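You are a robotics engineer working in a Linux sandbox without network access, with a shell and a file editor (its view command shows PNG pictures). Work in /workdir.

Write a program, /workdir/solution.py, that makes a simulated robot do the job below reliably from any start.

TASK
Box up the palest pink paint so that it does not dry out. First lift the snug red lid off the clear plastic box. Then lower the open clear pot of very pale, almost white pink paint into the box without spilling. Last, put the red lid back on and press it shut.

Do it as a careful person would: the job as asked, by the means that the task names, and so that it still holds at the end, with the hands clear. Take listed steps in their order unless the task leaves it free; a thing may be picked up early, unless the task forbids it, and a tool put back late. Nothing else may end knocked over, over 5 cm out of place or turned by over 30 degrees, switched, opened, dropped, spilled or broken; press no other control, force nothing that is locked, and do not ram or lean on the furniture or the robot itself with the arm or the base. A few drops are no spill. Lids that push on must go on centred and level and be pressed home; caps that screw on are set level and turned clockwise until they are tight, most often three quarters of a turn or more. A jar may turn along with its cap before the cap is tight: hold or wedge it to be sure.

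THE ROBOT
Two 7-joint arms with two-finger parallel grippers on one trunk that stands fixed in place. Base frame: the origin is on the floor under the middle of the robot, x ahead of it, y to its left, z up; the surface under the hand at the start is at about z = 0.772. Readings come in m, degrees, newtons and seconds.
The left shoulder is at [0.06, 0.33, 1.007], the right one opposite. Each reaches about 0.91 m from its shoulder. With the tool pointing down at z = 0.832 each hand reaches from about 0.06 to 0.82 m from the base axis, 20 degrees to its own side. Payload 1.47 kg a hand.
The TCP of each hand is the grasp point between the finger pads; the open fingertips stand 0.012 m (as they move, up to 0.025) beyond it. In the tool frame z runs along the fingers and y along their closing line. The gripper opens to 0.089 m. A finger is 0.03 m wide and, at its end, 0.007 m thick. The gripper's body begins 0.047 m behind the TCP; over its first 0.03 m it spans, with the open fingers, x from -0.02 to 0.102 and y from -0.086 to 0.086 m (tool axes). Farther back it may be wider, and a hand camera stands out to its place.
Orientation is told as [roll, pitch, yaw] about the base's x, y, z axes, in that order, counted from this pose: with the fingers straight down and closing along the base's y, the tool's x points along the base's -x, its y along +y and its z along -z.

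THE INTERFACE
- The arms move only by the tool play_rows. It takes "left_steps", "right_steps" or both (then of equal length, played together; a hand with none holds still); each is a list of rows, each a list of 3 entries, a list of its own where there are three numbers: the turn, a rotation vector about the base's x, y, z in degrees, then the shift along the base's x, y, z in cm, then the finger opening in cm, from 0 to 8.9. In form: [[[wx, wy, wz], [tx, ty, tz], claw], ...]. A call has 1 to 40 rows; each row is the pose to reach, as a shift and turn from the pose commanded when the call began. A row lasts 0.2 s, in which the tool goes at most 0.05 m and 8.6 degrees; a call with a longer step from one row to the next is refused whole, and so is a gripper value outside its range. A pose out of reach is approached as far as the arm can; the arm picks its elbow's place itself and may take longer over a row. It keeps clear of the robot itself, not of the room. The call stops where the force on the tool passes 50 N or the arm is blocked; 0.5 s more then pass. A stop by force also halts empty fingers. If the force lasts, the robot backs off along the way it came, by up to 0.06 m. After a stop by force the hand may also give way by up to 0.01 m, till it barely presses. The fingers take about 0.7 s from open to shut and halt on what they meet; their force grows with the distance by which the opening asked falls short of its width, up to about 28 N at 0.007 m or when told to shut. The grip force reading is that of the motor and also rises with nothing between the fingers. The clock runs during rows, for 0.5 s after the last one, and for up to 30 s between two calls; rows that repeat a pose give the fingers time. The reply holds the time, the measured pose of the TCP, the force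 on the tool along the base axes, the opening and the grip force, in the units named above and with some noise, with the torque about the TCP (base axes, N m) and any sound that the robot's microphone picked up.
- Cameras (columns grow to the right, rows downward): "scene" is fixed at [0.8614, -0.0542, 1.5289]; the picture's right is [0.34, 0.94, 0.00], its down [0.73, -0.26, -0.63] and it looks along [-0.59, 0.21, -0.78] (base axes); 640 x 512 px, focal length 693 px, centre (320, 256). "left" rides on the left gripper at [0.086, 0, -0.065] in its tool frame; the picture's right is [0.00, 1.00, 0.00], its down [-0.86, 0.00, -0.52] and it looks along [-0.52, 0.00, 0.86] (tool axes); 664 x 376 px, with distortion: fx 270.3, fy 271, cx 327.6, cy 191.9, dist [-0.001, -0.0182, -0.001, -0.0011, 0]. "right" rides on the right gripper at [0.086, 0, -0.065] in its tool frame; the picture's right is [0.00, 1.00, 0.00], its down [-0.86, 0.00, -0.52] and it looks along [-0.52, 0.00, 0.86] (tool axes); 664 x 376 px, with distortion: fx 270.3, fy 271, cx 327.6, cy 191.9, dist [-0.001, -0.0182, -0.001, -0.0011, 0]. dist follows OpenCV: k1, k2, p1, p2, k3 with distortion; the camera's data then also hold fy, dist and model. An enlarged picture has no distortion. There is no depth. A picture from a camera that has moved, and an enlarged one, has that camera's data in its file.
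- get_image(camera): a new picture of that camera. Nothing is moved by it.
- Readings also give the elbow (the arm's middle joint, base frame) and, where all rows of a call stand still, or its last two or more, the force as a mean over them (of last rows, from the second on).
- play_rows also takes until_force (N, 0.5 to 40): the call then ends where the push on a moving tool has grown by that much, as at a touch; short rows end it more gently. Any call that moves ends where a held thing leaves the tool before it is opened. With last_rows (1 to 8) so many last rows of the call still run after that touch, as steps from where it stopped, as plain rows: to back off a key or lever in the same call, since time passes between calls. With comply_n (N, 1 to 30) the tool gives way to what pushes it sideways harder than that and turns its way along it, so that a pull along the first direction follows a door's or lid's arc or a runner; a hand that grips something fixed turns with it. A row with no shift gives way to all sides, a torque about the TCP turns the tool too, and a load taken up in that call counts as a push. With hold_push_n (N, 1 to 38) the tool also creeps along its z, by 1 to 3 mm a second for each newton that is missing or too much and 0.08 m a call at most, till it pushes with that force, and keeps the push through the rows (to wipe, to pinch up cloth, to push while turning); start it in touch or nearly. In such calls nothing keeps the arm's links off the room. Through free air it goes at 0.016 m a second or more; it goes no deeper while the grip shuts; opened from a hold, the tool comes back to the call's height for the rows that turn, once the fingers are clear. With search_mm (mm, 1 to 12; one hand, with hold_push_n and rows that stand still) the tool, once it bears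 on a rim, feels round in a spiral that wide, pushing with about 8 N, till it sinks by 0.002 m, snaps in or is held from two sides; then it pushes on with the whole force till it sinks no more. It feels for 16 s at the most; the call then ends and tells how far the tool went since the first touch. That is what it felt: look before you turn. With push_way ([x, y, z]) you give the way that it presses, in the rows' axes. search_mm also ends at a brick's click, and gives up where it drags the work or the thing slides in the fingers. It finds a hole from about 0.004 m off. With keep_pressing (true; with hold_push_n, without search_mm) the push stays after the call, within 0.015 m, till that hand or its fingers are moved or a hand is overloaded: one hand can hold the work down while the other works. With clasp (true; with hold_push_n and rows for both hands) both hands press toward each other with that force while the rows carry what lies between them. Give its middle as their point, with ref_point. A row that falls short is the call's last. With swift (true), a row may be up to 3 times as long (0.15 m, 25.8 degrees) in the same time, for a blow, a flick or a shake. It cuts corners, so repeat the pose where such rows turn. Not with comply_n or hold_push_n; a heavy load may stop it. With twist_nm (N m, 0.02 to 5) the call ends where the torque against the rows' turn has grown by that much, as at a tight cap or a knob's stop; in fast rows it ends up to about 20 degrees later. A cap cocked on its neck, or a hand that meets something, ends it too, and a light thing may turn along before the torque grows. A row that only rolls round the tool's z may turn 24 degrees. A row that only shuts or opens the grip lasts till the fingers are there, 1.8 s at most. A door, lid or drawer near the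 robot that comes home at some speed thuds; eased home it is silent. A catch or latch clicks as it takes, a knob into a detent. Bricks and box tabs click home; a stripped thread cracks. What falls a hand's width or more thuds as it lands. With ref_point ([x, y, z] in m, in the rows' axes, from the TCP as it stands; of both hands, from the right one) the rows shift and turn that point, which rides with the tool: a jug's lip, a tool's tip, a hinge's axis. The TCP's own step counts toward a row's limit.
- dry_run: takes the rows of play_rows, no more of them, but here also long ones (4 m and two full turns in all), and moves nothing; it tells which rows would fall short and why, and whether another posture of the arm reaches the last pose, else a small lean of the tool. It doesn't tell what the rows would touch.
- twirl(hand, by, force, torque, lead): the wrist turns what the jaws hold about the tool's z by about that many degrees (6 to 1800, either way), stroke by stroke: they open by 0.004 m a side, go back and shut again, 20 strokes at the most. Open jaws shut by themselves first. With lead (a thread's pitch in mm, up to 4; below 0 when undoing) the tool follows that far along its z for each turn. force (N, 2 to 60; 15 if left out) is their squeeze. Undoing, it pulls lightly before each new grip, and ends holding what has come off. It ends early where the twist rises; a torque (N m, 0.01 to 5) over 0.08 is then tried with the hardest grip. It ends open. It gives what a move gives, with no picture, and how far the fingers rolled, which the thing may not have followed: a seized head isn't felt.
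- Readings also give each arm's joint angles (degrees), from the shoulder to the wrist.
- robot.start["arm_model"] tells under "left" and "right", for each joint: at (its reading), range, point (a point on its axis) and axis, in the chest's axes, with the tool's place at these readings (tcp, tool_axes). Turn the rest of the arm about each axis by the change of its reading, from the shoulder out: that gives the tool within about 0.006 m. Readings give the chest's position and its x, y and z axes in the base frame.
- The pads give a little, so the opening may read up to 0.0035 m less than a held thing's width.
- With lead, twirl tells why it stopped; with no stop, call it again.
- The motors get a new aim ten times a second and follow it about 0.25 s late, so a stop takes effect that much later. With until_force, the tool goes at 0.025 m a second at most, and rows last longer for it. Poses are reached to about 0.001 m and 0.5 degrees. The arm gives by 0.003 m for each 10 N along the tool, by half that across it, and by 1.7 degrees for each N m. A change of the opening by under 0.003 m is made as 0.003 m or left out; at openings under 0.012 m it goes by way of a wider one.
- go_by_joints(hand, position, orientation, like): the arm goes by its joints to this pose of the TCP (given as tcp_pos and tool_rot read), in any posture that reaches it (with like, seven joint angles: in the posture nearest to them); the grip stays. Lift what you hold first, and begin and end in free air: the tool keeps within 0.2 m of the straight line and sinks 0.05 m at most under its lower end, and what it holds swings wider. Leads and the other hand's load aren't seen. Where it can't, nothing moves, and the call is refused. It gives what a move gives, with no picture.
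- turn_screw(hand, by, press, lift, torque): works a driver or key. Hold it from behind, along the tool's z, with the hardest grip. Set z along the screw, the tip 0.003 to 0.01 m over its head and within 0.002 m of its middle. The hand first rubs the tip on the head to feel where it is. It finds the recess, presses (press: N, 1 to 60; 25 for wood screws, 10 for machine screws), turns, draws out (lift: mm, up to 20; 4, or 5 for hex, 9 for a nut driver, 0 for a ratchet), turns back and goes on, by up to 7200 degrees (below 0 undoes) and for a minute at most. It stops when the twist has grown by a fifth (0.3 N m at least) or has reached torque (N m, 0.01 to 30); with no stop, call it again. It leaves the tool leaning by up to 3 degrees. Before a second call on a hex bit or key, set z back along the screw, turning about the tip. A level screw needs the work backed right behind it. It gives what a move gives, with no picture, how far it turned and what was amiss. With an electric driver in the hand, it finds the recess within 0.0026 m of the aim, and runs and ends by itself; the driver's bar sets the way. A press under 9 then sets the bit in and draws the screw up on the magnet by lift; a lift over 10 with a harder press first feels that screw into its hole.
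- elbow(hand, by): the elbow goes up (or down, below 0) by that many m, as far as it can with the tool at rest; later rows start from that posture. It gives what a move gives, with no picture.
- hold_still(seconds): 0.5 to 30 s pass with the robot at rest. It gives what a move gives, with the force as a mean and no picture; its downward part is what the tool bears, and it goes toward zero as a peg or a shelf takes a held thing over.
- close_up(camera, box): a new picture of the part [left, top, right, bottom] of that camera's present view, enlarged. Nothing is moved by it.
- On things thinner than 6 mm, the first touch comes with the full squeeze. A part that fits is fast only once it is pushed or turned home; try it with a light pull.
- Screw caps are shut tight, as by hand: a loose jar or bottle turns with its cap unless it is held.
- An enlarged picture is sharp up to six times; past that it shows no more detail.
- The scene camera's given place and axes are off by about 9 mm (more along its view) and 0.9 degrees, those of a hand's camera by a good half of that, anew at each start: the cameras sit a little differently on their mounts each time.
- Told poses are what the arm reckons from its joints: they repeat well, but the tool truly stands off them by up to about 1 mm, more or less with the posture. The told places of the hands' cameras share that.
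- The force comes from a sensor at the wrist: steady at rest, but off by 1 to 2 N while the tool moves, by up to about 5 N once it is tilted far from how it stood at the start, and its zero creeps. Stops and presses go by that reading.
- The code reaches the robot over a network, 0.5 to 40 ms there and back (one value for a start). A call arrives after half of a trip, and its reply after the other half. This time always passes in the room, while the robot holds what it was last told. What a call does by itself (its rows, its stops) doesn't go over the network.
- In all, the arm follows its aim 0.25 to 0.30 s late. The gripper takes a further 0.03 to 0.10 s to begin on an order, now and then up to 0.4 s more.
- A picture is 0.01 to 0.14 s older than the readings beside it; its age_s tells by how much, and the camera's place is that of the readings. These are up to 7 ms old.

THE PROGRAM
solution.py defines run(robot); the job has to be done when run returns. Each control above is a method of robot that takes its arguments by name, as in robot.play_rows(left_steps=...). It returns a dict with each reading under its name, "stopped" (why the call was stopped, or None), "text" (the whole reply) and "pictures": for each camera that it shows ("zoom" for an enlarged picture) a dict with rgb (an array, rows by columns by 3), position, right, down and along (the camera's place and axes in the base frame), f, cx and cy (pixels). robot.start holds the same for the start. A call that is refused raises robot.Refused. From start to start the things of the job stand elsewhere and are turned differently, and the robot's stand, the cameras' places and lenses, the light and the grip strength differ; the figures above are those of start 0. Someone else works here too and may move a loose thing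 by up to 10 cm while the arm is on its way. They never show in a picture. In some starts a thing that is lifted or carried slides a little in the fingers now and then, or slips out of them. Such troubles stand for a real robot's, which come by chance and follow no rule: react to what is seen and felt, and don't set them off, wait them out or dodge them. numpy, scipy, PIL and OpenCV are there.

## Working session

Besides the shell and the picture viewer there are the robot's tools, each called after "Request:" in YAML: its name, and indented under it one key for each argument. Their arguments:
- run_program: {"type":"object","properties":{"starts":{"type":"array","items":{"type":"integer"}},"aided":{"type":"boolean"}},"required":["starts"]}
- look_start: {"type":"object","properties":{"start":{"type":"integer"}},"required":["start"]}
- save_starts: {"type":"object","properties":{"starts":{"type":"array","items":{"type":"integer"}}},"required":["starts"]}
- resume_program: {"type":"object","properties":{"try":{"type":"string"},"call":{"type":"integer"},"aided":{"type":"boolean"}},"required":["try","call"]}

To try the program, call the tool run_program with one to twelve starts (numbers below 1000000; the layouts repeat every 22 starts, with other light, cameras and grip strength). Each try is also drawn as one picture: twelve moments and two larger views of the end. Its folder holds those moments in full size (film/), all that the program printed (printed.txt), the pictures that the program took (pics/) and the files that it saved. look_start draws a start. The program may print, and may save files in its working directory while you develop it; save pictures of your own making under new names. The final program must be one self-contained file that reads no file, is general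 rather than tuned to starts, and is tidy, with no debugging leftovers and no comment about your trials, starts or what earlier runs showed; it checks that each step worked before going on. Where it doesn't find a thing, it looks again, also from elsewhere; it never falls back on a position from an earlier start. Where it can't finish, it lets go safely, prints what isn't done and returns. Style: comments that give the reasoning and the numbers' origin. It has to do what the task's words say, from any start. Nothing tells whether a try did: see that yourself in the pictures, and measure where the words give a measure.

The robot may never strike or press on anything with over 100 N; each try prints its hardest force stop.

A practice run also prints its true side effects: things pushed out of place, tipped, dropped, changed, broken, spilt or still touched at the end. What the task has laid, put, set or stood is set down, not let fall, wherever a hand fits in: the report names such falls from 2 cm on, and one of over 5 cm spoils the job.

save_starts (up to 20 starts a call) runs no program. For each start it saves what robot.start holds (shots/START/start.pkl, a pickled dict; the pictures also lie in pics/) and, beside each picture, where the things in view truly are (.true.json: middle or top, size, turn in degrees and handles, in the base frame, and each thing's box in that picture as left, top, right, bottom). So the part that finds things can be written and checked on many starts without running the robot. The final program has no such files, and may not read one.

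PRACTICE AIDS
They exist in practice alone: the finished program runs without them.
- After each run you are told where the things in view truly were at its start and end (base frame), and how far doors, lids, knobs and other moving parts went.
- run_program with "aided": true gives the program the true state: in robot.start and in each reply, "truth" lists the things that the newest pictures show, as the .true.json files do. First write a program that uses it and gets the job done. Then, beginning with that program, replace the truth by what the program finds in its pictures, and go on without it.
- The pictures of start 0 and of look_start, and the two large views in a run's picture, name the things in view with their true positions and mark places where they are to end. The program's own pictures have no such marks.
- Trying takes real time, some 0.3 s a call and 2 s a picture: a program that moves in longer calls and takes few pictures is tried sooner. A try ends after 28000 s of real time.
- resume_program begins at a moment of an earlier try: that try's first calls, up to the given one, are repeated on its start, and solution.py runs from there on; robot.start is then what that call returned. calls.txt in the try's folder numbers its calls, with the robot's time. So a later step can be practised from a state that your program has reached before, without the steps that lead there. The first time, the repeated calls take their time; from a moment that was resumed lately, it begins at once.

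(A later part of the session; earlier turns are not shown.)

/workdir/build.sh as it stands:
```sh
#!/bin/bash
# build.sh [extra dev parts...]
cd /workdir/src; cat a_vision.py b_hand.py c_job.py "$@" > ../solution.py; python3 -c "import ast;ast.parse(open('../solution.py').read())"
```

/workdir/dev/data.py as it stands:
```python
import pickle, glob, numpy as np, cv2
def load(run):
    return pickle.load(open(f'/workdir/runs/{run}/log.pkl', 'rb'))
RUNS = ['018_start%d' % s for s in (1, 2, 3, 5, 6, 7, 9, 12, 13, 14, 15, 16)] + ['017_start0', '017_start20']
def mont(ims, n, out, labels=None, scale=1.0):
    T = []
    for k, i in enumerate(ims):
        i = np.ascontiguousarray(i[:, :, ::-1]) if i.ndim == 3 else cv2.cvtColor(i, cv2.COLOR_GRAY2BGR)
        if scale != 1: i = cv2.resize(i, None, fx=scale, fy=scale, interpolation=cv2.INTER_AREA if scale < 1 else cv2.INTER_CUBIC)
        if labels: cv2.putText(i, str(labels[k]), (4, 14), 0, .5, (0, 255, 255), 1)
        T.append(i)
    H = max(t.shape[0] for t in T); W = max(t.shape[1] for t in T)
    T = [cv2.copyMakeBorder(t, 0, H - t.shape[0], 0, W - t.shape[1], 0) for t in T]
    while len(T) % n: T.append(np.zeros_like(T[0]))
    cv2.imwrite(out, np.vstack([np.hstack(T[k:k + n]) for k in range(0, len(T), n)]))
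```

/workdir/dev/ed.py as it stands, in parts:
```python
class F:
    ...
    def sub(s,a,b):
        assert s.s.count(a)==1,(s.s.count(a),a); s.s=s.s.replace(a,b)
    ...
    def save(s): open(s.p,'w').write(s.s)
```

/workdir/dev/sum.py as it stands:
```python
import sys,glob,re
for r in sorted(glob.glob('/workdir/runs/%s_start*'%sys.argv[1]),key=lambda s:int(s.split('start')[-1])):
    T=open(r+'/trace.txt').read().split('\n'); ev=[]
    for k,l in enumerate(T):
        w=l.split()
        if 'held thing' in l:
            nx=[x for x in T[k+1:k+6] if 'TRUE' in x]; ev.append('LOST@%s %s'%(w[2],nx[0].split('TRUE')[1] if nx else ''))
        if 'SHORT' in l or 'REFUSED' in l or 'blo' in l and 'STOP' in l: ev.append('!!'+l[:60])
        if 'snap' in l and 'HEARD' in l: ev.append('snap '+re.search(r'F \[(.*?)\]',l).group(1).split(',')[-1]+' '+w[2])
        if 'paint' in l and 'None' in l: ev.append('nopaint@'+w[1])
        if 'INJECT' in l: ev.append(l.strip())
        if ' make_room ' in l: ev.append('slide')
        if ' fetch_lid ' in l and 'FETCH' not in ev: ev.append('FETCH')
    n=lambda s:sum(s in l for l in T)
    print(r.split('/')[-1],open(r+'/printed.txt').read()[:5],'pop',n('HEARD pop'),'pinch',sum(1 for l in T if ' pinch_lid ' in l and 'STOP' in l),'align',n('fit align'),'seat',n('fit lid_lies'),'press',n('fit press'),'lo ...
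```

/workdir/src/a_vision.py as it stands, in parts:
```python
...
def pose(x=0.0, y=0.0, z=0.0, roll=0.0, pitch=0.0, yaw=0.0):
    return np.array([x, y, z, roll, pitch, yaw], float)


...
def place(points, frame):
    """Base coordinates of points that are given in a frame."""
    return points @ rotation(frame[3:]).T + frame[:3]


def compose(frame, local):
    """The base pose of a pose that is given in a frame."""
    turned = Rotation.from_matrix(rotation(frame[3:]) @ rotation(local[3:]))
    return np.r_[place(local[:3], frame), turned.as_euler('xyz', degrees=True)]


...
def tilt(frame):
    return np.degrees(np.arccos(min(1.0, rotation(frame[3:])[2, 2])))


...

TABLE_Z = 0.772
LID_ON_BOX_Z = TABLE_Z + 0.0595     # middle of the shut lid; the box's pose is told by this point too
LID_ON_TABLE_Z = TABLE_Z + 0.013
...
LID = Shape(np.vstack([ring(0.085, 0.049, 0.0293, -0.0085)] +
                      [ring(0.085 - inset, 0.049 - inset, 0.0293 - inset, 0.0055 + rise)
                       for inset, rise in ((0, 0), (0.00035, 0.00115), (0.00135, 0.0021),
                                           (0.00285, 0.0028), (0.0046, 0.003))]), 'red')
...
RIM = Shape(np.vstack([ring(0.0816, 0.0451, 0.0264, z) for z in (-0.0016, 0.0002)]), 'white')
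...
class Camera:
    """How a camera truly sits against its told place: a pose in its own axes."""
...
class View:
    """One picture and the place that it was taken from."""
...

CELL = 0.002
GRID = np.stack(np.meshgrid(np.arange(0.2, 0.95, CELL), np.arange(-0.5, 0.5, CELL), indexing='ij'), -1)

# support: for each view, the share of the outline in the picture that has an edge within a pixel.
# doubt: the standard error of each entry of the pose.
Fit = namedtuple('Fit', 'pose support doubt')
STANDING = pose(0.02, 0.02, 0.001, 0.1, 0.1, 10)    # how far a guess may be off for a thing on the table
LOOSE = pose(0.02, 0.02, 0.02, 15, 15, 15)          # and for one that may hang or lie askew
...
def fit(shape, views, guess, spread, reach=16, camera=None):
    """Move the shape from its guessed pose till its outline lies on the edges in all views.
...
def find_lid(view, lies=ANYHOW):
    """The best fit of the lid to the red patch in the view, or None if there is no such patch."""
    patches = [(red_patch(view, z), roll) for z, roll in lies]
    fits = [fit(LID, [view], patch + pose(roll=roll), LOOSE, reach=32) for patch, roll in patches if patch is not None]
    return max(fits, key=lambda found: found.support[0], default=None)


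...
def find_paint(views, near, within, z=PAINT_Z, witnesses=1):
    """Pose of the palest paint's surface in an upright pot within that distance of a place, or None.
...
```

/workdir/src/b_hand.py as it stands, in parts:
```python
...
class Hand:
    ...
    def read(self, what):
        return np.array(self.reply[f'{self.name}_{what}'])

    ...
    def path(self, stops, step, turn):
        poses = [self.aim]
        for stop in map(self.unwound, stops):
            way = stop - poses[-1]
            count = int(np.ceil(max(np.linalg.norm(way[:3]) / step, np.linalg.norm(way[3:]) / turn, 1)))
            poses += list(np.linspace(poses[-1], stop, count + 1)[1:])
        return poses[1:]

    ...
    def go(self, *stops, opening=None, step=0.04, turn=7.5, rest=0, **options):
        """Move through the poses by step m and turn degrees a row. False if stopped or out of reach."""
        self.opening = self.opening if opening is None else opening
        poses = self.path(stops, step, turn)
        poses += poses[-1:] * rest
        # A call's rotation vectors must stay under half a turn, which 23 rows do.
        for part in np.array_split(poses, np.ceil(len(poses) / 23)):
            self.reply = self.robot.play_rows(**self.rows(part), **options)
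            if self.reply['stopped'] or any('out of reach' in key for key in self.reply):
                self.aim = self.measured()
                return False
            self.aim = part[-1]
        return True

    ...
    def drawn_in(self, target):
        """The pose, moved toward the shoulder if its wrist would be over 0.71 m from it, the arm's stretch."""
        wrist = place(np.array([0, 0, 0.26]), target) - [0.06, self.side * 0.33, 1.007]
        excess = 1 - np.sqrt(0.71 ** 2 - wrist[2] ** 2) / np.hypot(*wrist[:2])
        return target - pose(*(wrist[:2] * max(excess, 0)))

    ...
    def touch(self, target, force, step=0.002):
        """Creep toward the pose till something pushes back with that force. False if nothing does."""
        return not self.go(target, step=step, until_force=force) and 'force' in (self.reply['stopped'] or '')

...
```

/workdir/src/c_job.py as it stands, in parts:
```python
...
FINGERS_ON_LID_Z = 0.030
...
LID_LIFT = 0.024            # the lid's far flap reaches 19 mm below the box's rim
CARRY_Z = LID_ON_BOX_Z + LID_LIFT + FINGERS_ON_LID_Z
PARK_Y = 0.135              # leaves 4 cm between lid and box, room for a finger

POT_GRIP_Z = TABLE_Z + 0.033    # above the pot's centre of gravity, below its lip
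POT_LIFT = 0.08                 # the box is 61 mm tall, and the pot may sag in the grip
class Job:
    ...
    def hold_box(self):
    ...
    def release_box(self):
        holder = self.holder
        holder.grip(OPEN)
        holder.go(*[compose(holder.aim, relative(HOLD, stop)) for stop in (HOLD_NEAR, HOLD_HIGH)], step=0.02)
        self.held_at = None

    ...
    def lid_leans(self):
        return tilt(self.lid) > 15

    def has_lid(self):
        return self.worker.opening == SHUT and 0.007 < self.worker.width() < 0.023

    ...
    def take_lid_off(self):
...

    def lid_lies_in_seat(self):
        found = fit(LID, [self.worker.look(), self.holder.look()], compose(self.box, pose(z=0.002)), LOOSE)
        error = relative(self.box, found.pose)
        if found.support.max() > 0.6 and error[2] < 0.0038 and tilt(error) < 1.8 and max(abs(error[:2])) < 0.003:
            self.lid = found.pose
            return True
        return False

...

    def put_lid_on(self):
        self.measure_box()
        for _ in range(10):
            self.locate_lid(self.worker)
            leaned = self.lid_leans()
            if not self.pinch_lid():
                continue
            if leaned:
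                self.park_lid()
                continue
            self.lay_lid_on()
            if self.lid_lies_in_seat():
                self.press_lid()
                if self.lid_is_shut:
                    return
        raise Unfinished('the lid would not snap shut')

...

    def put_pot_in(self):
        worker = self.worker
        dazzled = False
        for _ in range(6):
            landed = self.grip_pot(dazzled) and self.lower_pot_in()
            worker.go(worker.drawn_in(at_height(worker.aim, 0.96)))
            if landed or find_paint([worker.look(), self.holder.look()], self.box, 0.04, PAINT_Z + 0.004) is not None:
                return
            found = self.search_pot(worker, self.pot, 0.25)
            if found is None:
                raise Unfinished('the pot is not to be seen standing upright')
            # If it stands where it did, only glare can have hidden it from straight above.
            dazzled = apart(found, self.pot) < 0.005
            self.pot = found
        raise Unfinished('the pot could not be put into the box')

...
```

```bash
cd /workdir; python3 dev/sum.py 036; grep -n "park_lid\|TRUE lid\|make_room" runs/036_start87/trace.txt | cut -c1-130 | head -24;  grep -n "park_lid\|TRUE lid\|make_room" runs/036_start100/trace.txt | cut -c1-130 | head -40
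```

```text
036_start83 Done: pop 1 pinch 3 align 3 seat 1 press 1 locate 6 ['INJECT pot [34.9 71.0 0.0 0.0 0.0 0.0]', 'nopaint@grip_pot', 'nopaint@put_pot_in', 'nopaint@search_pot', 'INJECT lid [83.4 -14.1 0.0 0.0 0.0 -2.2]', 'snap  33.4 press_lid']
036_start87 Done: pop 1 pinch 4 align 3 seat 1 press 1 locate 10 ['INJECT box [59.9 -77.4 0.0 0.0 0.0 -6.4]', 'INJECT lid [30.4 -73.7 0.0 0.0 0.0 -15.5]', '!!118 199.6 locate_lid l [488.5 -239.0 978.9 0.1 14.9 -179.9] ', 'FETCH', 'snap  28.7 press_lid']
036_start92 Done: pop 1 pinch 3 align 5 seat 1 press 1 locate 6 ['INJECT pot [36.5 -54.9 0.0 0.0 0.0 0.0]', 'nopaint@grip_pot', 'nopaint@put_pot_in', 'nopaint@search_pot', 'INJECT lid [58.7 -51.6 0.0 0.0 0.0 20.9]', 'snap  32.6 press_lid']
036_start93 Done: pop 1 pinch 3 align 3 seat 1 press 1 locate 7 ['INJECT box [2.5 70.0 0.0 0.0 0.0 16.2]', '!! 78 123.9 put_pot_in r [674.4 34.8 876.4 0.2 -0.1 -73.2] F [', 'INJECT pot [6.5 98.5 0.0 0.0 0.0 0.0]', 'nopaint@grip_pot', 'nopaint@put_pot_in', 'nopaint@search_pot', 'INJECT lid [0.0 0.0 0.0 0.0 0.0 0.0]', 'snap  20.1 press_lid']
036_start94 Done: pop 1 pinch 3 align 2 seat 1 press 1 locate 8 ['INJECT box [40.0 -19.6 0.0 0.0 0.0 -2.0]', 'INJECT pot [-47.8 -34.6 0.0 0.0 0.0 0.0]', 'nopaint@grip_pot', 'nopaint@put_pot_in', 'nopaint@search_pot', 'INJECT lid [7.2 -78.7 0.0 0.0 0.0 -13.9]', '!!138 223.7 locate_lid l [451.4 -244.7 978.7 -0.3 15.1 179.9] ', 'snap  35.9 press_lid']
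036_start97 Done: pop 1 pinch 3 align 3 seat 1 press 1 locate 6 ['INJECT lid [59.8 -70.5 0.0 0.0 0.0 -5.3]', 'snap  23.3 press_lid']
036_start100 Done: pop 1 pinch 4 align 3 seat 1 press 1 locate 10 ['INJECT box [56.7 -62.9 0.0 0.0 0.0 -17.1]', 'INJECT pot [-48.5 3.6 0.0 0.0 0.0 0.0]', 'nopaint@grip_pot', 'nopaint@put_pot_in', 'nopaint@search_pot', 'INJECT lid [21.0 -64.7 0.0 0.0 0.0 23.5]', 'FETCH', 'snap  34.2 press_lid']
036_start102 Done: pop 1 pinch 4 align 6 seat 1 press 1 locate 7 ['INJECT pot [-20.2 -50.6 0.0 0.0 0.0 0.0]', 'nopaint@grip_pot', 'nopaint@put_pot_in', 'nopaint@search_pot', 'INJECT lid [83.3 31.3 0.0 0.0 0.0 22.8]', 'snap  19.7 press_lid']
3:        TRUE lid [0.53, -0.05, 0.831] yaw 0.0 tilt 0
35:        TRUE lid [0.59, -0.128, 0.831] yaw -6.0 tilt 0
71:        TRUE lid [0.59, -0.129, 0.856] yaw -5.0 tilt 0
73: 64 101.6 park_lid l [501.4 -213.4 884.9 0.2 3.6 174.9] F [-0.4, -0.1, -0.1] w 0.012    
74:        TRUE lid [0.529, -0.259, 0.857] yaw -5.0 tilt 4
75: 65 106.4 park_lid l [501.5 -214.6 813.1 0.3 3.5 174.8] F [-0.4, -0.5, 1.4] w 0.012 STOP stopped in row 20 (left hand): the for
76:        TRUE lid [0.528, -0.26, 0.786] yaw -5.0 tilt 4
78:        TRUE lid [0.528, -0.263, 0.785] yaw -5.0 tilt 3
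119:        TRUE lid [0.558, -0.338, 0.856] yaw -20.0 tilt 3
121:        TRUE lid [0.558, -0.338, 0.786] yaw -20.0 tilt 3
153:141 230.4 park_lid r [524.5 -304.3 885.5 0.0 3.3 175.9] F [-0.3, -0.5, 0.2] w 0.012    
154:        TRUE lid [0.53, -0.262, 0.856] yaw -4.0 tilt 3
155:142 235.0 park_lid r [525.0 -303.9 814.9 0.0 3.4 175.8] F [-0.2, -0.4, 0.8] w 0.012 STOP stopped in row 19 (right hand): the f
156:        TRUE lid [0.531, -0.262, 0.785] yaw -4.0 tilt 3
176:        TRUE lid [0.531, -0.26, 0.787] yaw -4.0 tilt 5
178:        TRUE lid [0.531, -0.262, 0.786] yaw -3.0 tilt 3
182:        TRUE lid [0.53, -0.26, 0.855] yaw -3.0 tilt 3
184:        TRUE lid [0.593, -0.132, 0.859] yaw -3.0 tilt 1
189:        TRUE lid [0.592, -0.13, 0.844] yaw -4.0 tilt 0
192:        TRUE lid [0.591, -0.131, 0.841] yaw -4.0 tilt 0
194:        TRUE lid [0.592, -0.131, 0.833] yaw -4.0 tilt 0
3:        TRUE lid [0.58, 0.0, 0.831] yaw 0.0 tilt 0
36:        TRUE lid [0.637, -0.062, 0.832] yaw -17.0 tilt 0
72:        TRUE lid [0.636, -0.064, 0.855] yaw -17.0 tilt 1
74: 64 103.2 park_lid l [562.1 -136.4 884.4 0.1 3.1 162.8] F [-0.2, 0.2, -1.0] w 0.012    
76:        TRUE lid [0.58, -0.187, 0.856] yaw -17.0 tilt 4
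77: 65 108.0 park_lid l [561.9 -136.4 812.9 0.1 3.3 162.8] F [0.1, 0.7, 0.4] w 0.012 STOP stopped in row 20 (left hand): the force
78:        TRUE lid [0.579, -0.187, 0.786] yaw -17.0 tilt 3
80:        TRUE lid [0.579, -0.19, 0.785] yaw -17.0 tilt 3
142:        TRUE lid [0.599, -0.255, 0.855] yaw 7.0 tilt 3
144:        TRUE lid [0.599, -0.255, 0.786] yaw 6.0 tilt 3
176:162 266.8 park_lid r [565.5 -229.4 886.1 0.0 3.6 163.7] F [-0.3, -0.2, -0.4] w 0.012    
177:        TRUE lid [0.581, -0.189, 0.856] yaw -16.0 tilt 4
178:163 271.6 park_lid r [565.9 -229.1 815.0 -0.2 3.5 163.8] F [-0.4, -0.1, 0.0] w 0.012 STOP stopped in row 20 (right hand): the 
179:        TRUE lid [0.581, -0.189, 0.786] yaw -16.0 tilt 4
181:        TRUE lid [0.582, -0.186, 0.785] yaw -16.0 tilt 3
204:        TRUE lid [0.581, -0.187, 0.856] yaw -17.0 tilt 3
206:        TRUE lid [0.637, -0.066, 0.859] yaw -16.0 tilt 1
211:        TRUE lid [0.638, -0.064, 0.844] yaw -15.0 tilt 0
214:        TRUE lid [0.637, -0.064, 0.836] yaw -15.0 tilt 0
216:        TRUE lid [0.637, -0.065, 0.833] yaw -16.0 tilt 0
228:        TRUE lid [0.639, -0.066, 0.831] yaw -16.0 tilt 0
230:        TRUE lid [0.637, -0.064, 0.831] yaw -16.0 tilt 0
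```

```bash
cd /workdir && ./build.sh && wc -l solution.py && awk 'length>120{print FILENAME": "FNR": "length}' solution.py; python3 -m pyflakes solution.py 2>&1 | head; grep -n -i "trial\|start\b\|truth\|open(\|debug\|earlier\|seen in" solution.py; sed -n '/^class Job/,/def make_room/p' solution.py
```

```text
930 solution.py
python3.13: No module named pyflakes
194:    start = np.r_[guess, camera.error if camera else FIXED]
197:    shift = np.zeros(len(free))     # from the start, in units of the spread
204:        matches = [view.edges(shape, (start + shift @ free)[:6], pixels) for view in views]
206:            values = start + shift @ free
213:            camera.error = (start + shift @ free)[6:]
214:    values = start + shift @ free
312:        self.reply = robot.start
class Job:
    def __init__(self, robot):
        self.robot = robot
        self.hands = [Hand(robot, 'left'), Hand(robot, 'right')]
        self.worker, self.holder = self.hands
        self.box = self.lid = self.pot = self.box_at_first = None
        self.held_at = None     # while the box is held: the pose in which the holder gripped it
        self.lid_is_shut = True

    # Finding things

    def scene(self):
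        return View(self.robot.get_image(camera='scene')['pictures']['scene'], Camera())

    def overviews(self):
        """Ever more pictures of the table; the waiting arms may hide it from the scene camera."""
        yield self.scene()
        for y in (0.1, 0.25):
            for hand in self.hands:
                view = hand.look_at(pose(0.55, hand.side * y, 0.92), yaw=0, pitch=0)
                hand.stand_aside()
                yield view

    def spot_box(self):
        """Get both arms out of the way and find the lid roughly. Other red things don't fit its outline."""
        for hand in sorted(self.hands, key=lambda hand: -hand.side * hand.aim[1]):
            hand.stand_aside()
        for view in self.overviews():
            found = find_lid(view, ON_BOX)
            if found and found.support[0] > 0.7:
                self.lid = level(found.pose, LID_ON_BOX_Z)
                return
        raise Unfinished('no red lid is to be seen')

    def calibrate(self, hand):
        """See the shut lid from three sides, which tells its place and the camera's mount error apart."""
        for _ in range(3):
            views, places = [], []
            for yaw, pitch, aside in ((0, 0, 0.05), (90, 0, 0), (180, 20, 0)):
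                views.append(hand.look_at(self.lid, hand.side * yaw, pitch, hand.side * aside))
                found = find_lid(views[-1], ON_BOX)
                if found:
                    self.lid = level(found.pose, LID_ON_BOX_Z)
                    places.append(self.lid)
            if places:
                found = fit(LID, views, np.median(places, 0), STANDING, reach=48, camera=hand.camera)
                if found.support.min() > 0.6:
                    self.lid = found.pose
                    return views
            hand.camera.error = pose()      # the views disagree: the box may have been moved meanwhile
        raise Unfinished(f'the {hand.name} camera gives no steady sight of the lid')

    def survey(self):
        """Find lid and pot, and make the hand that is nearer to the pot the worker."""
        self.spot_box()
        views = []
        for hand in self.hands:
            views += self.calibrate(hand)
            hand.stand_aside()
        self.box_at_first = self.lid
        self.pot = find_paint(views, self.lid, 0.5, witnesses=2)
        for hand in self.hands:
            if self.pot is None:
                self.pot = self.search_pot(hand, self.lid + pose(0.05, hand.side * 0.15), 0.4)
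                hand.stand_aside()
        if self.pot is None:
            raise Unfinished('no pot of almost white paint is to be seen')
        if self.pot[1] < 0:
            self.holder, self.worker = self.hands

    def search_pot(self, hand, near, within):
        """Look round a place from more and more sides and from higher up, till two views agree on the pot."""
        views = []
        for yaw, pitch, rise in ((60, 0, 0.03), (120, 15, 0.03), (180, 20, 0.08), (0, 0, 0.1)):
            views.append(hand.look_at(pose(near[0], near[1], PAINT_Z + rise), hand.side * yaw, pitch))
            found = find_paint(views, near, within, witnesses=2)
            if found is not None:
                return found
        return None

    def locate_lid(self, hand):
        """Look down on where the lid was last seen, and follow it up if it lies elsewhere."""
        beside = iter((0.12, -0.24, 0.12))
        for aside in (0, 0, 0.04, -0.04, 0.02, -0.02):      # glare lies elsewhere in each view
            aimed = level(self.lid, max(self.lid[2], 0.81))
            found = find_lid(hand.look_at(aimed, aside=aside)) or find_lid(self.scene())
            if found is None:
                self.lid = aimed + pose(y=next(beside, 0))
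                continue
            self.lid = found.pose
            self.lid[2] = np.clip(self.lid[2], LID_ON_TABLE_Z - 0.005, LID_ON_BOX_Z + 0.04)
            if found.support[0] > 0.65 and apart(self.lid, aimed) < 0.03 and max(found.doubt[:3]) < 0.001:
                return
        raise Unfinished('the lid is lost from sight')

    def lid_still_there(self, hand):
        """Refine the lid's pose from a new picture; False if it no longer lies where it did."""
        if self.lid_is_shut:
            found = fit(LID, [hand.look()], level(self.lid, LID_ON_BOX_Z), STANDING)
        else:
            found = fit(LID, [hand.look()], self.lid, LOOSE)
        if found.support[0] < 0.6 or apart(found.pose, self.lid) > 0.006:
            return False
        self.lid = found.pose
        return True

    def measure_box(self):
        """Refine the open box's pose from its rim in the holder's picture."""
        found = fit(RIM, [self.holder.look()], self.box, pose(0.005, 0.005, 0.001, 0.3, 0.3, 3))
        if found.support[0] > 0.7:
            self.box = found.pose

    # Holding the box

    def hold_box(self):
        holder = self.holder
        for _ in range(4):
            self.locate_lid(holder)
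            self.lid = level(self.lid, LID_ON_BOX_Z)
            holder.swing(at_height(compose(self.lid, HOLD_HIGH), 1.0), HOLD_POSTURE)
            if all(holder.go(compose(self.lid, stop)) and self.lid_still_there(holder)
                   for stop in (HOLD_HIGH, HOLD_NEAR)):
                if self.grip_box(self.lid) and self.lid_still_there(holder):
                    self.box = self.lid
                    return
                self.release_box()
            holder.stand_aside()
        raise Unfinished('the box could not be gripped')

    def grip_box(self, box):
        """Go in from close by and shut the fingers. True if they have the box, which is 79 mm wide there."""
        holder = self.holder
        arrived = holder.go(compose(box, HOLD_NEAR), compose(box, HOLD), step=0.01, until_force=4)
        self.held_at = holder.aim
        return arrived and abs(holder.grip(SHUT) - 0.079) < 0.005

    def release_box(self):
        holder = self.holder
        holder.grip(OPEN)
        holder.go(*[compose(holder.aim, relative(HOLD, stop)) for stop in (HOLD_NEAR, HOLD_HIGH)], step=0.02)
        self.held_at = None

    def make_room(self):
```

```bash
cd /workdir && sed -n '/def make_room/,/def align_lid/p' solution.py
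```

```text
    def make_room(self):
        """Slide the box away from a lid that lies so near that no finger fits between them."""
        side = self.worker.side
        gap = -side * relative(self.box, compose(self.lid, pose(y=side * BORDER_Y)))[1]
        missing = PARK_Y - BORDER_Y - gap
        if self.held_at is not None and gap > 0 and missing > 0.01:
            self.holder.go(self.holder.aim + pose(y=side * missing), step=0.008)
            self.box = self.box + pose(y=side * missing)
            self.measure_box()

    def tie_cameras(self):
        """Make the holder's camera agree with the worker's on the shut lid.

        Each arm has its own error of about a millimetre, as much as the lid has play on the box.
        From here on all poses are the worker's, and the holder's camera is a fixed one among them.
        """
        worker = self.worker
        views = [worker.look_at(self.lid)]
        # Nearly the pose in which the lid will be brought back, and it shows the whole lid.
        worker.go(compose(self.lid, pose(0, worker.side * BORDER_Y, 0.07, yaw=180)), opening=ASTRIDE)
        views += [worker.look(), self.holder.look()]
        found = fit(LID, views[1:2], level(self.lid, LID_ON_BOX_Z), STANDING, reach=32)
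        tied = fit(LID, views[2:], found.pose, FIXED, reach=32, camera=self.holder.camera)
        if min(found.support[0], tied.support[0]) < 0.5:
            raise Unfinished('the two hand cameras disagree about the lid')
        self.box = self.lid = found.pose
        pot = find_paint(views, self.pot, 0.13)
        self.pot = self.pot if pot is None else pot

    # Moving the lid

    def lid_lies_on_table(self):
        return self.lid[2] < LID_ON_TABLE_Z + 0.008

    def lid_leans(self):
        return tilt(self.lid) > 15

    def has_lid(self):
        return self.worker.opening == SHUT and 0.007 < self.worker.width() < 0.023

    def drop_grip(self):
        """Open the fingers just off the lid's border and draw them up."""
        self.worker.grip(ASTRIDE - 0.2)
        self.worker.shift(0.03, step=0.015)

    def over_border(self, along, side):
        """The tool's pose astride a long side of the lid, that far from its middle."""
        if self.lid_leans():
            # Upright fingers take the high edge across its diagonal, 6 mm deep, and partly right it as they shut.
            edge = compose(self.lid, pose(along, side * BORDER_Y))
            return level(edge, edge[2] + 0.021) + pose(yaw=180)
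        return compose(self.lid, pose(along, side * BORDER_Y, FINGERS_ON_LID_Z, yaw=180))

    def pinch_lid(self):
        """Take the lid by its border from wherever it lies. False if that failed and it must be found anew."""
        worker = self.worker
        offset = relative(self.box, self.lid)[1]
        side = worker.side
        if self.lid_leans():
            side = np.sign(self.lid[3])
        elif self.lid_lies_on_table():
            self.make_room()
        elif abs(offset) > 0.005:
            side = -np.sign(offset)     # the other side overhangs the box and would tip at a touch
        # A loose lid hangs best from its middle; a shut one is pulled nearer to the holder, for less leverage.
        for along in (-0.03,) if self.lid_is_shut else (0.0, -0.025, -0.045):
            if worker.reaches(self.over_border(along, side) + pose(z=0.075)):
                break
        else:
            self.fetch_lid()
            return False
        hover = self.over_border(along, side) + pose(z=0.05)
        if not (worker.travel(hover, opening=ASTRIDE + 0.8 * self.lid_leans()) and self.lid_still_there(worker)):
            return False
        grip = self.over_border(along, side)
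        worker.go(grip + pose(z=0.009))
        # The fingers feel for the top of a lid that lies flat; a leaning one would give way.
        if self.lid_leans():
            worker.touch(grip, 2.2)
        elif not worker.touch(grip - pose(z=0.008), 2.2):
            return False
        worker.pinch()
        if not self.has_lid():
            self.drop_grip()
            return False
        if self.lid_leans():
            self.lid = compose(worker.aim, relative(pose(along, side * BORDER_Y, FINGERS_ON_LID_Z, yaw=180), pose()))
        return True

    def pull_lid_off(self):
        """Pull the pinched lid straight up while the holder presses the box down with 12 N. True if it came off."""
        worker, holder = self.worker, self.holder
        standing, box_width = holder.aim, holder.width()
        idle = holder.read('ft_force')[2]
        holder.shift(-0.004, step=0.002, rest=1)
        holder.shift(-0.0005 * np.clip(12 - (holder.read('ft_force')[2] - idle), 0, 10), step=0.002, rest=1)
        worker.shift(LID_LIFT, step=0.003)
        self.lid = self.lid + pose(z=LID_LIFT)
        popped = worker.heard('pop')
        holder.go(standing)
        if abs(holder.width() - box_width) > 0.003:
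            raise Unfinished('the box slid in the holding hand')
        self.lid_is_shut = not (popped or (self.has_lid() and worker.read('ft_force')[2] > -4))
        return not self.lid_is_shut

    def parking_place(self, grip):
        """Beside the box: on the lid's side if it is off already, else in reach, clear of the pot and off the edge."""
        def drawback(spot):
            # The lid's half size and the pot's radius add up to 119 x 83 mm; the fingers want 60 mm more.
            clearance = np.linalg.norm(np.maximum(abs(relative(spot, self.pot)[:2]) - [0.119, 0.083], 0))
            tool = at_height(compose(spot, grip), CARRY_Z)
            beyond_reach = apart(tool, self.worker.drawn_in(tool))
            return clearance < 0.005, max(0.06 - clearance, 0) + beyond_reach + 0.2 * apart(spot, self.box_at_first)
        spots = [compose(level(self.box, LID_ON_TABLE_Z), pose(y=y)) for y in (PARK_Y, -PARK_Y)]
        # The table is sure to be as near as the box first stood. The lid's far flap lifts that end by 3.3 degrees.
        spots = [compose(spot, pose(self.box_at_first[0] - spot[0], pitch=-3.3)) for spot in spots]
        if abs(relative(self.box, self.lid)[1]) > 0.055:
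            return min(spots, key=lambda spot: apart(spot, self.lid))
        return min(spots, key=drawback)

    def park_lid(self):
        """Lay the pinched lid beside the box; a push of 5 N lays a slightly drooping one flat."""
        worker = self.worker
        grip = relative(self.lid, worker.aim)
        spot = self.parking_place(grip)
        down = compose(spot, grip)
        if worker.width() > 0.018:
            # Held across the diagonal, it lands on its low edge and lies down 3 cm toward the fingers.
            down[1] -= 0.03 * np.sign(grip[1])
        if self.has_lid():
            worker.go(at_height(worker.aim, CARRY_Z), at_height(down, CARRY_Z), step=0.025)
        if self.has_lid():
            self.lid = spot
            worker.touch(at_height(worker.aim, down[2] - 0.006), 5, step=0.004)
        self.drop_grip()

    def fetch_lid(self):
        """Have the holder leave the box for a moment and bring back a lid that is beyond the worker's reach."""
        worker, holder = self.worker, self.holder
        if self.lid_is_shut or self.held_at is None:
            raise Unfinished('the lid lies out of reach')
        worker.stand_aside()
        self.release_box()
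        holder.stand_aside()
        self.worker, self.holder = holder, worker
        self.locate_lid(holder)
        if self.pinch_lid():
            self.park_lid()
        holder.stand_aside()
        self.worker, self.holder = worker, holder
        holder.swing(at_height(compose(self.box, HOLD_HIGH), 1.0), HOLD_POSTURE)
        holder.go(compose(self.box, HOLD_HIGH), compose(self.box, HOLD_NEAR), opening=OPEN)
        if not self.grip_box(self.box):
            self.release_box()
            raise Unfinished('the open box could not be gripped again')
        self.measure_box()

    def take_lid_off(self):
        for _ in range(7):
            if self.pinch_lid():
                if not self.lid_is_shut or self.pull_lid_off():
                    self.park_lid()
                else:
                    self.drop_grip()
            self.locate_lid(self.worker)
            self.lid_is_shut &= apart(self.lid, self.box) < 0.005 and self.lid[2] < self.box[2] + 0.006
            if self.lid_lies_on_table():
                self.measure_box()
                return
        raise Unfinished('the lid would not come off the box')

    def align_lid(self, grip, height):
```

```bash
cd /workdir && python3 - <<'EOF'
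import sys; sys.path.insert(0,'dev')
from ed import F
f=F('a_vision.py')
f.sub("TABLE_Z = 0.772\n","TABLE_Z = 0.772                     # as stated for the robot; the other sizes are measured on the things\n")
f.sub("""# support: for each view, the share of the outline in the picture that has an edge within a pixel.
""","""# support: for each view, the share of the outline in the picture that has an edge within a pixel. The true
# pose has 0.9 or more, less what the fingers hide; a wrong one can match two sides at best, about 0.6.
""")
f.sub("""CELL = 0.002
""","""# The part of the table that the arms can reach, in cells of about one pixel of the scene camera.
CELL = 0.002
""")
f.save()
f=F('b_hand.py')
f.sub('''        wrist = place(np.array([0, 0, 0.26]), target) - [0.06, self.side * 0.33, 1.007]
''','''        shoulder = [0.06, self.side * 0.33, 1.007]
        wrist = place(np.array([0, 0, 0.26]), target) - shoulder     # by the arm's model, 0.26 m behind the TCP
''')
f.sub('''        """Move through the poses by step m and turn degrees a row. False if stopped or out of reach."""''',
'''        """Move through the poses by step m and turn degrees a row (0.05 and 8.6 at most). False if cut short."""''')
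f.sub('''        """Creep toward the pose till something pushes back with that force. False if nothing does."""''',
'''        """Creep toward the pose till something pushes back; the sensor errs by up to 2 N. False if nothing does."""''')
f.save()
f=F('c_job.py')
f.sub('''    def hold_box(self):
        holder''','''    def hold_box(self):
        """Grip the shut box by its near end, checking at each stop that it still stands there."""
        holder''')
f.sub('''    def release_box(self):
''','''    def release_box(self):
        """Open the holder and draw it back the way it came."""
''')
f.sub('''    def lid_leans(self):
        return tilt(self.lid) > 15''','''    def lid_leans(self):
        """Askew on the rim, the lid slants by up to 15 degrees; with one side on the table, by about 45."""
        return tilt(self.lid) > 15''')
f.sub('''    def has_lid(self):
''','''    def has_lid(self):
        """The border is 12 mm wide, and 21 mm across its diagonal."""
''')
f.sub('''        # The table is sure to be as near as the box first stood. The lid's far flap lifts that end by 3.3 degrees.
        spots = [compose(spot, pose(self.box_at_first[0] - spot[0], pitch=-3.3)) for spot in spots]''',
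'''        # As far ahead as the box first stood, there is table under it. Its far flap lifts that end by 3.3 degrees.
        spots = [compose(spot, pose(self.box_at_first[0] - spot[0], pitch=-3.3)) for spot in spots]''')
f.sub('''    def take_lid_off(self):
''','''    def take_lid_off(self):
        """Pull the lid off and lay it down, taking it anew if it slips, till it is seen lying on the table."""
''')
f.sub('''    def lid_lies_in_seat(self):
''','''    def lid_lies_in_seat(self):
        """With its skirt round the rim the lid lies level and 2 mm high; on top of the rim, 5 mm or more."""
''')
f.sub('''    def put_lid_on(self):
''','''    def put_lid_on(self):
        """Lay the lid on till it lies in its seat, and only then press it; a leaning one is laid flat first."""
''')
f.sub('''    def put_pot_in(self):
''','''    def put_pot_in(self):
        """Go on till the pot is felt to land in the box or is seen there, and search for it if it has moved."""
''')
f.sub("CARRY_Z = LID_ON_BOX_Z + LID_LIFT + FINGERS_ON_LID_Z\nPARK_Y = 0.135              # leaves 4 cm between lid and box, room for a finger\n",
      "PARK_Y = 0.135              # leaves 4 cm between lid and box, room for a finger\nCARRY_Z = LID_ON_BOX_Z + LID_LIFT + FINGERS_ON_LID_Z\n")
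f.save()
EOF
./build.sh; awk 'length>120{print FILENAME": "FNR": "length}' solution.py
cat > dev/q7.py <<'EOF'
import sys,warnings,ast,re; sys.path.insert(0,'/workdir/dev'); warnings.simplefilter('error')
from data import *
src=open('/workdir/solution.py').read(); exec(src)
L=load('036_start97'); 
for e in (L[0],L[3],L[9]):
    v=View(e['pic'],Camera())
    for g in (pose(0.5,3,0.83),pose(-1,0,0.83),pose(0.5,0,2.0),pose(*v.position)):
        print(fit(LID,[v],g,LOOSE,reach=32).support, fit(RIM,[v],g,STANDING).support, end=' ')
    for val in (0,255):
        p=dict(e['pic']); p['rgb']=np.full_like(p['rgb'],val); v=View(p,Camera())
        print(find_lid(v), find_paint([v],pose(.5,0),.5), fit(LID,[v],pose(.48,0,.83),LOOSE).support, end=' ')
    print()
names={n.id for n in ast.walk(ast.parse(src)) if isinstance(n,ast.Name) and isinstance(n.ctx,ast.Store)}|{n.name for n in ast.walk(ast.parse(src)) if isinstance(n,(ast.FunctionDef,ast.ClassDef))}
print('used once:',[n for n in names if len(re.findall(r'\b%s\b'%n,src))<2])
EOF
python3 dev/q7.py
```

```text
[0.] [0.] [0.] [0.] [0.] [0.] [0.] [0.] None None [0.] None None [0.] 
[0.] [0.] [0.] [0.] [0.] [0.] [0.] [0.] None None [0.] None None [0.] 
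[0.] [0.] [0.] [0.] [0.] [0.] [0.] [0.] None None [0.] None None [0.] 
used once: []Exception ignored in: <_io.FileIO name='/workdir/solution.py' mode='rb' closefd=True>
Traceback (most recent call last):
  File "/workdir/dev/q7.py", line 3, in <module>
    src=open('/workdir/solution.py').read(); exec(src)
ResourceWarning: unclosed file <_io.TextIOWrapper name='/workdir/solution.py' mode='r' encoding='UTF-8'>
Exception ignored in: <_io.FileIO name='/workdir/runs/036_start97/log.pkl' mode='rb' closefd=True>
Traceback (most recent call last):
  File "/workdir/dev/data.py", line 3, in load
    return pickle.load(open(f'/workdir/runs/{run}/log.pkl', 'rb'))
ResourceWarning: unclosed file <_io.BufferedReader name='/workdir/runs/036_start97/log.pkl'>
```

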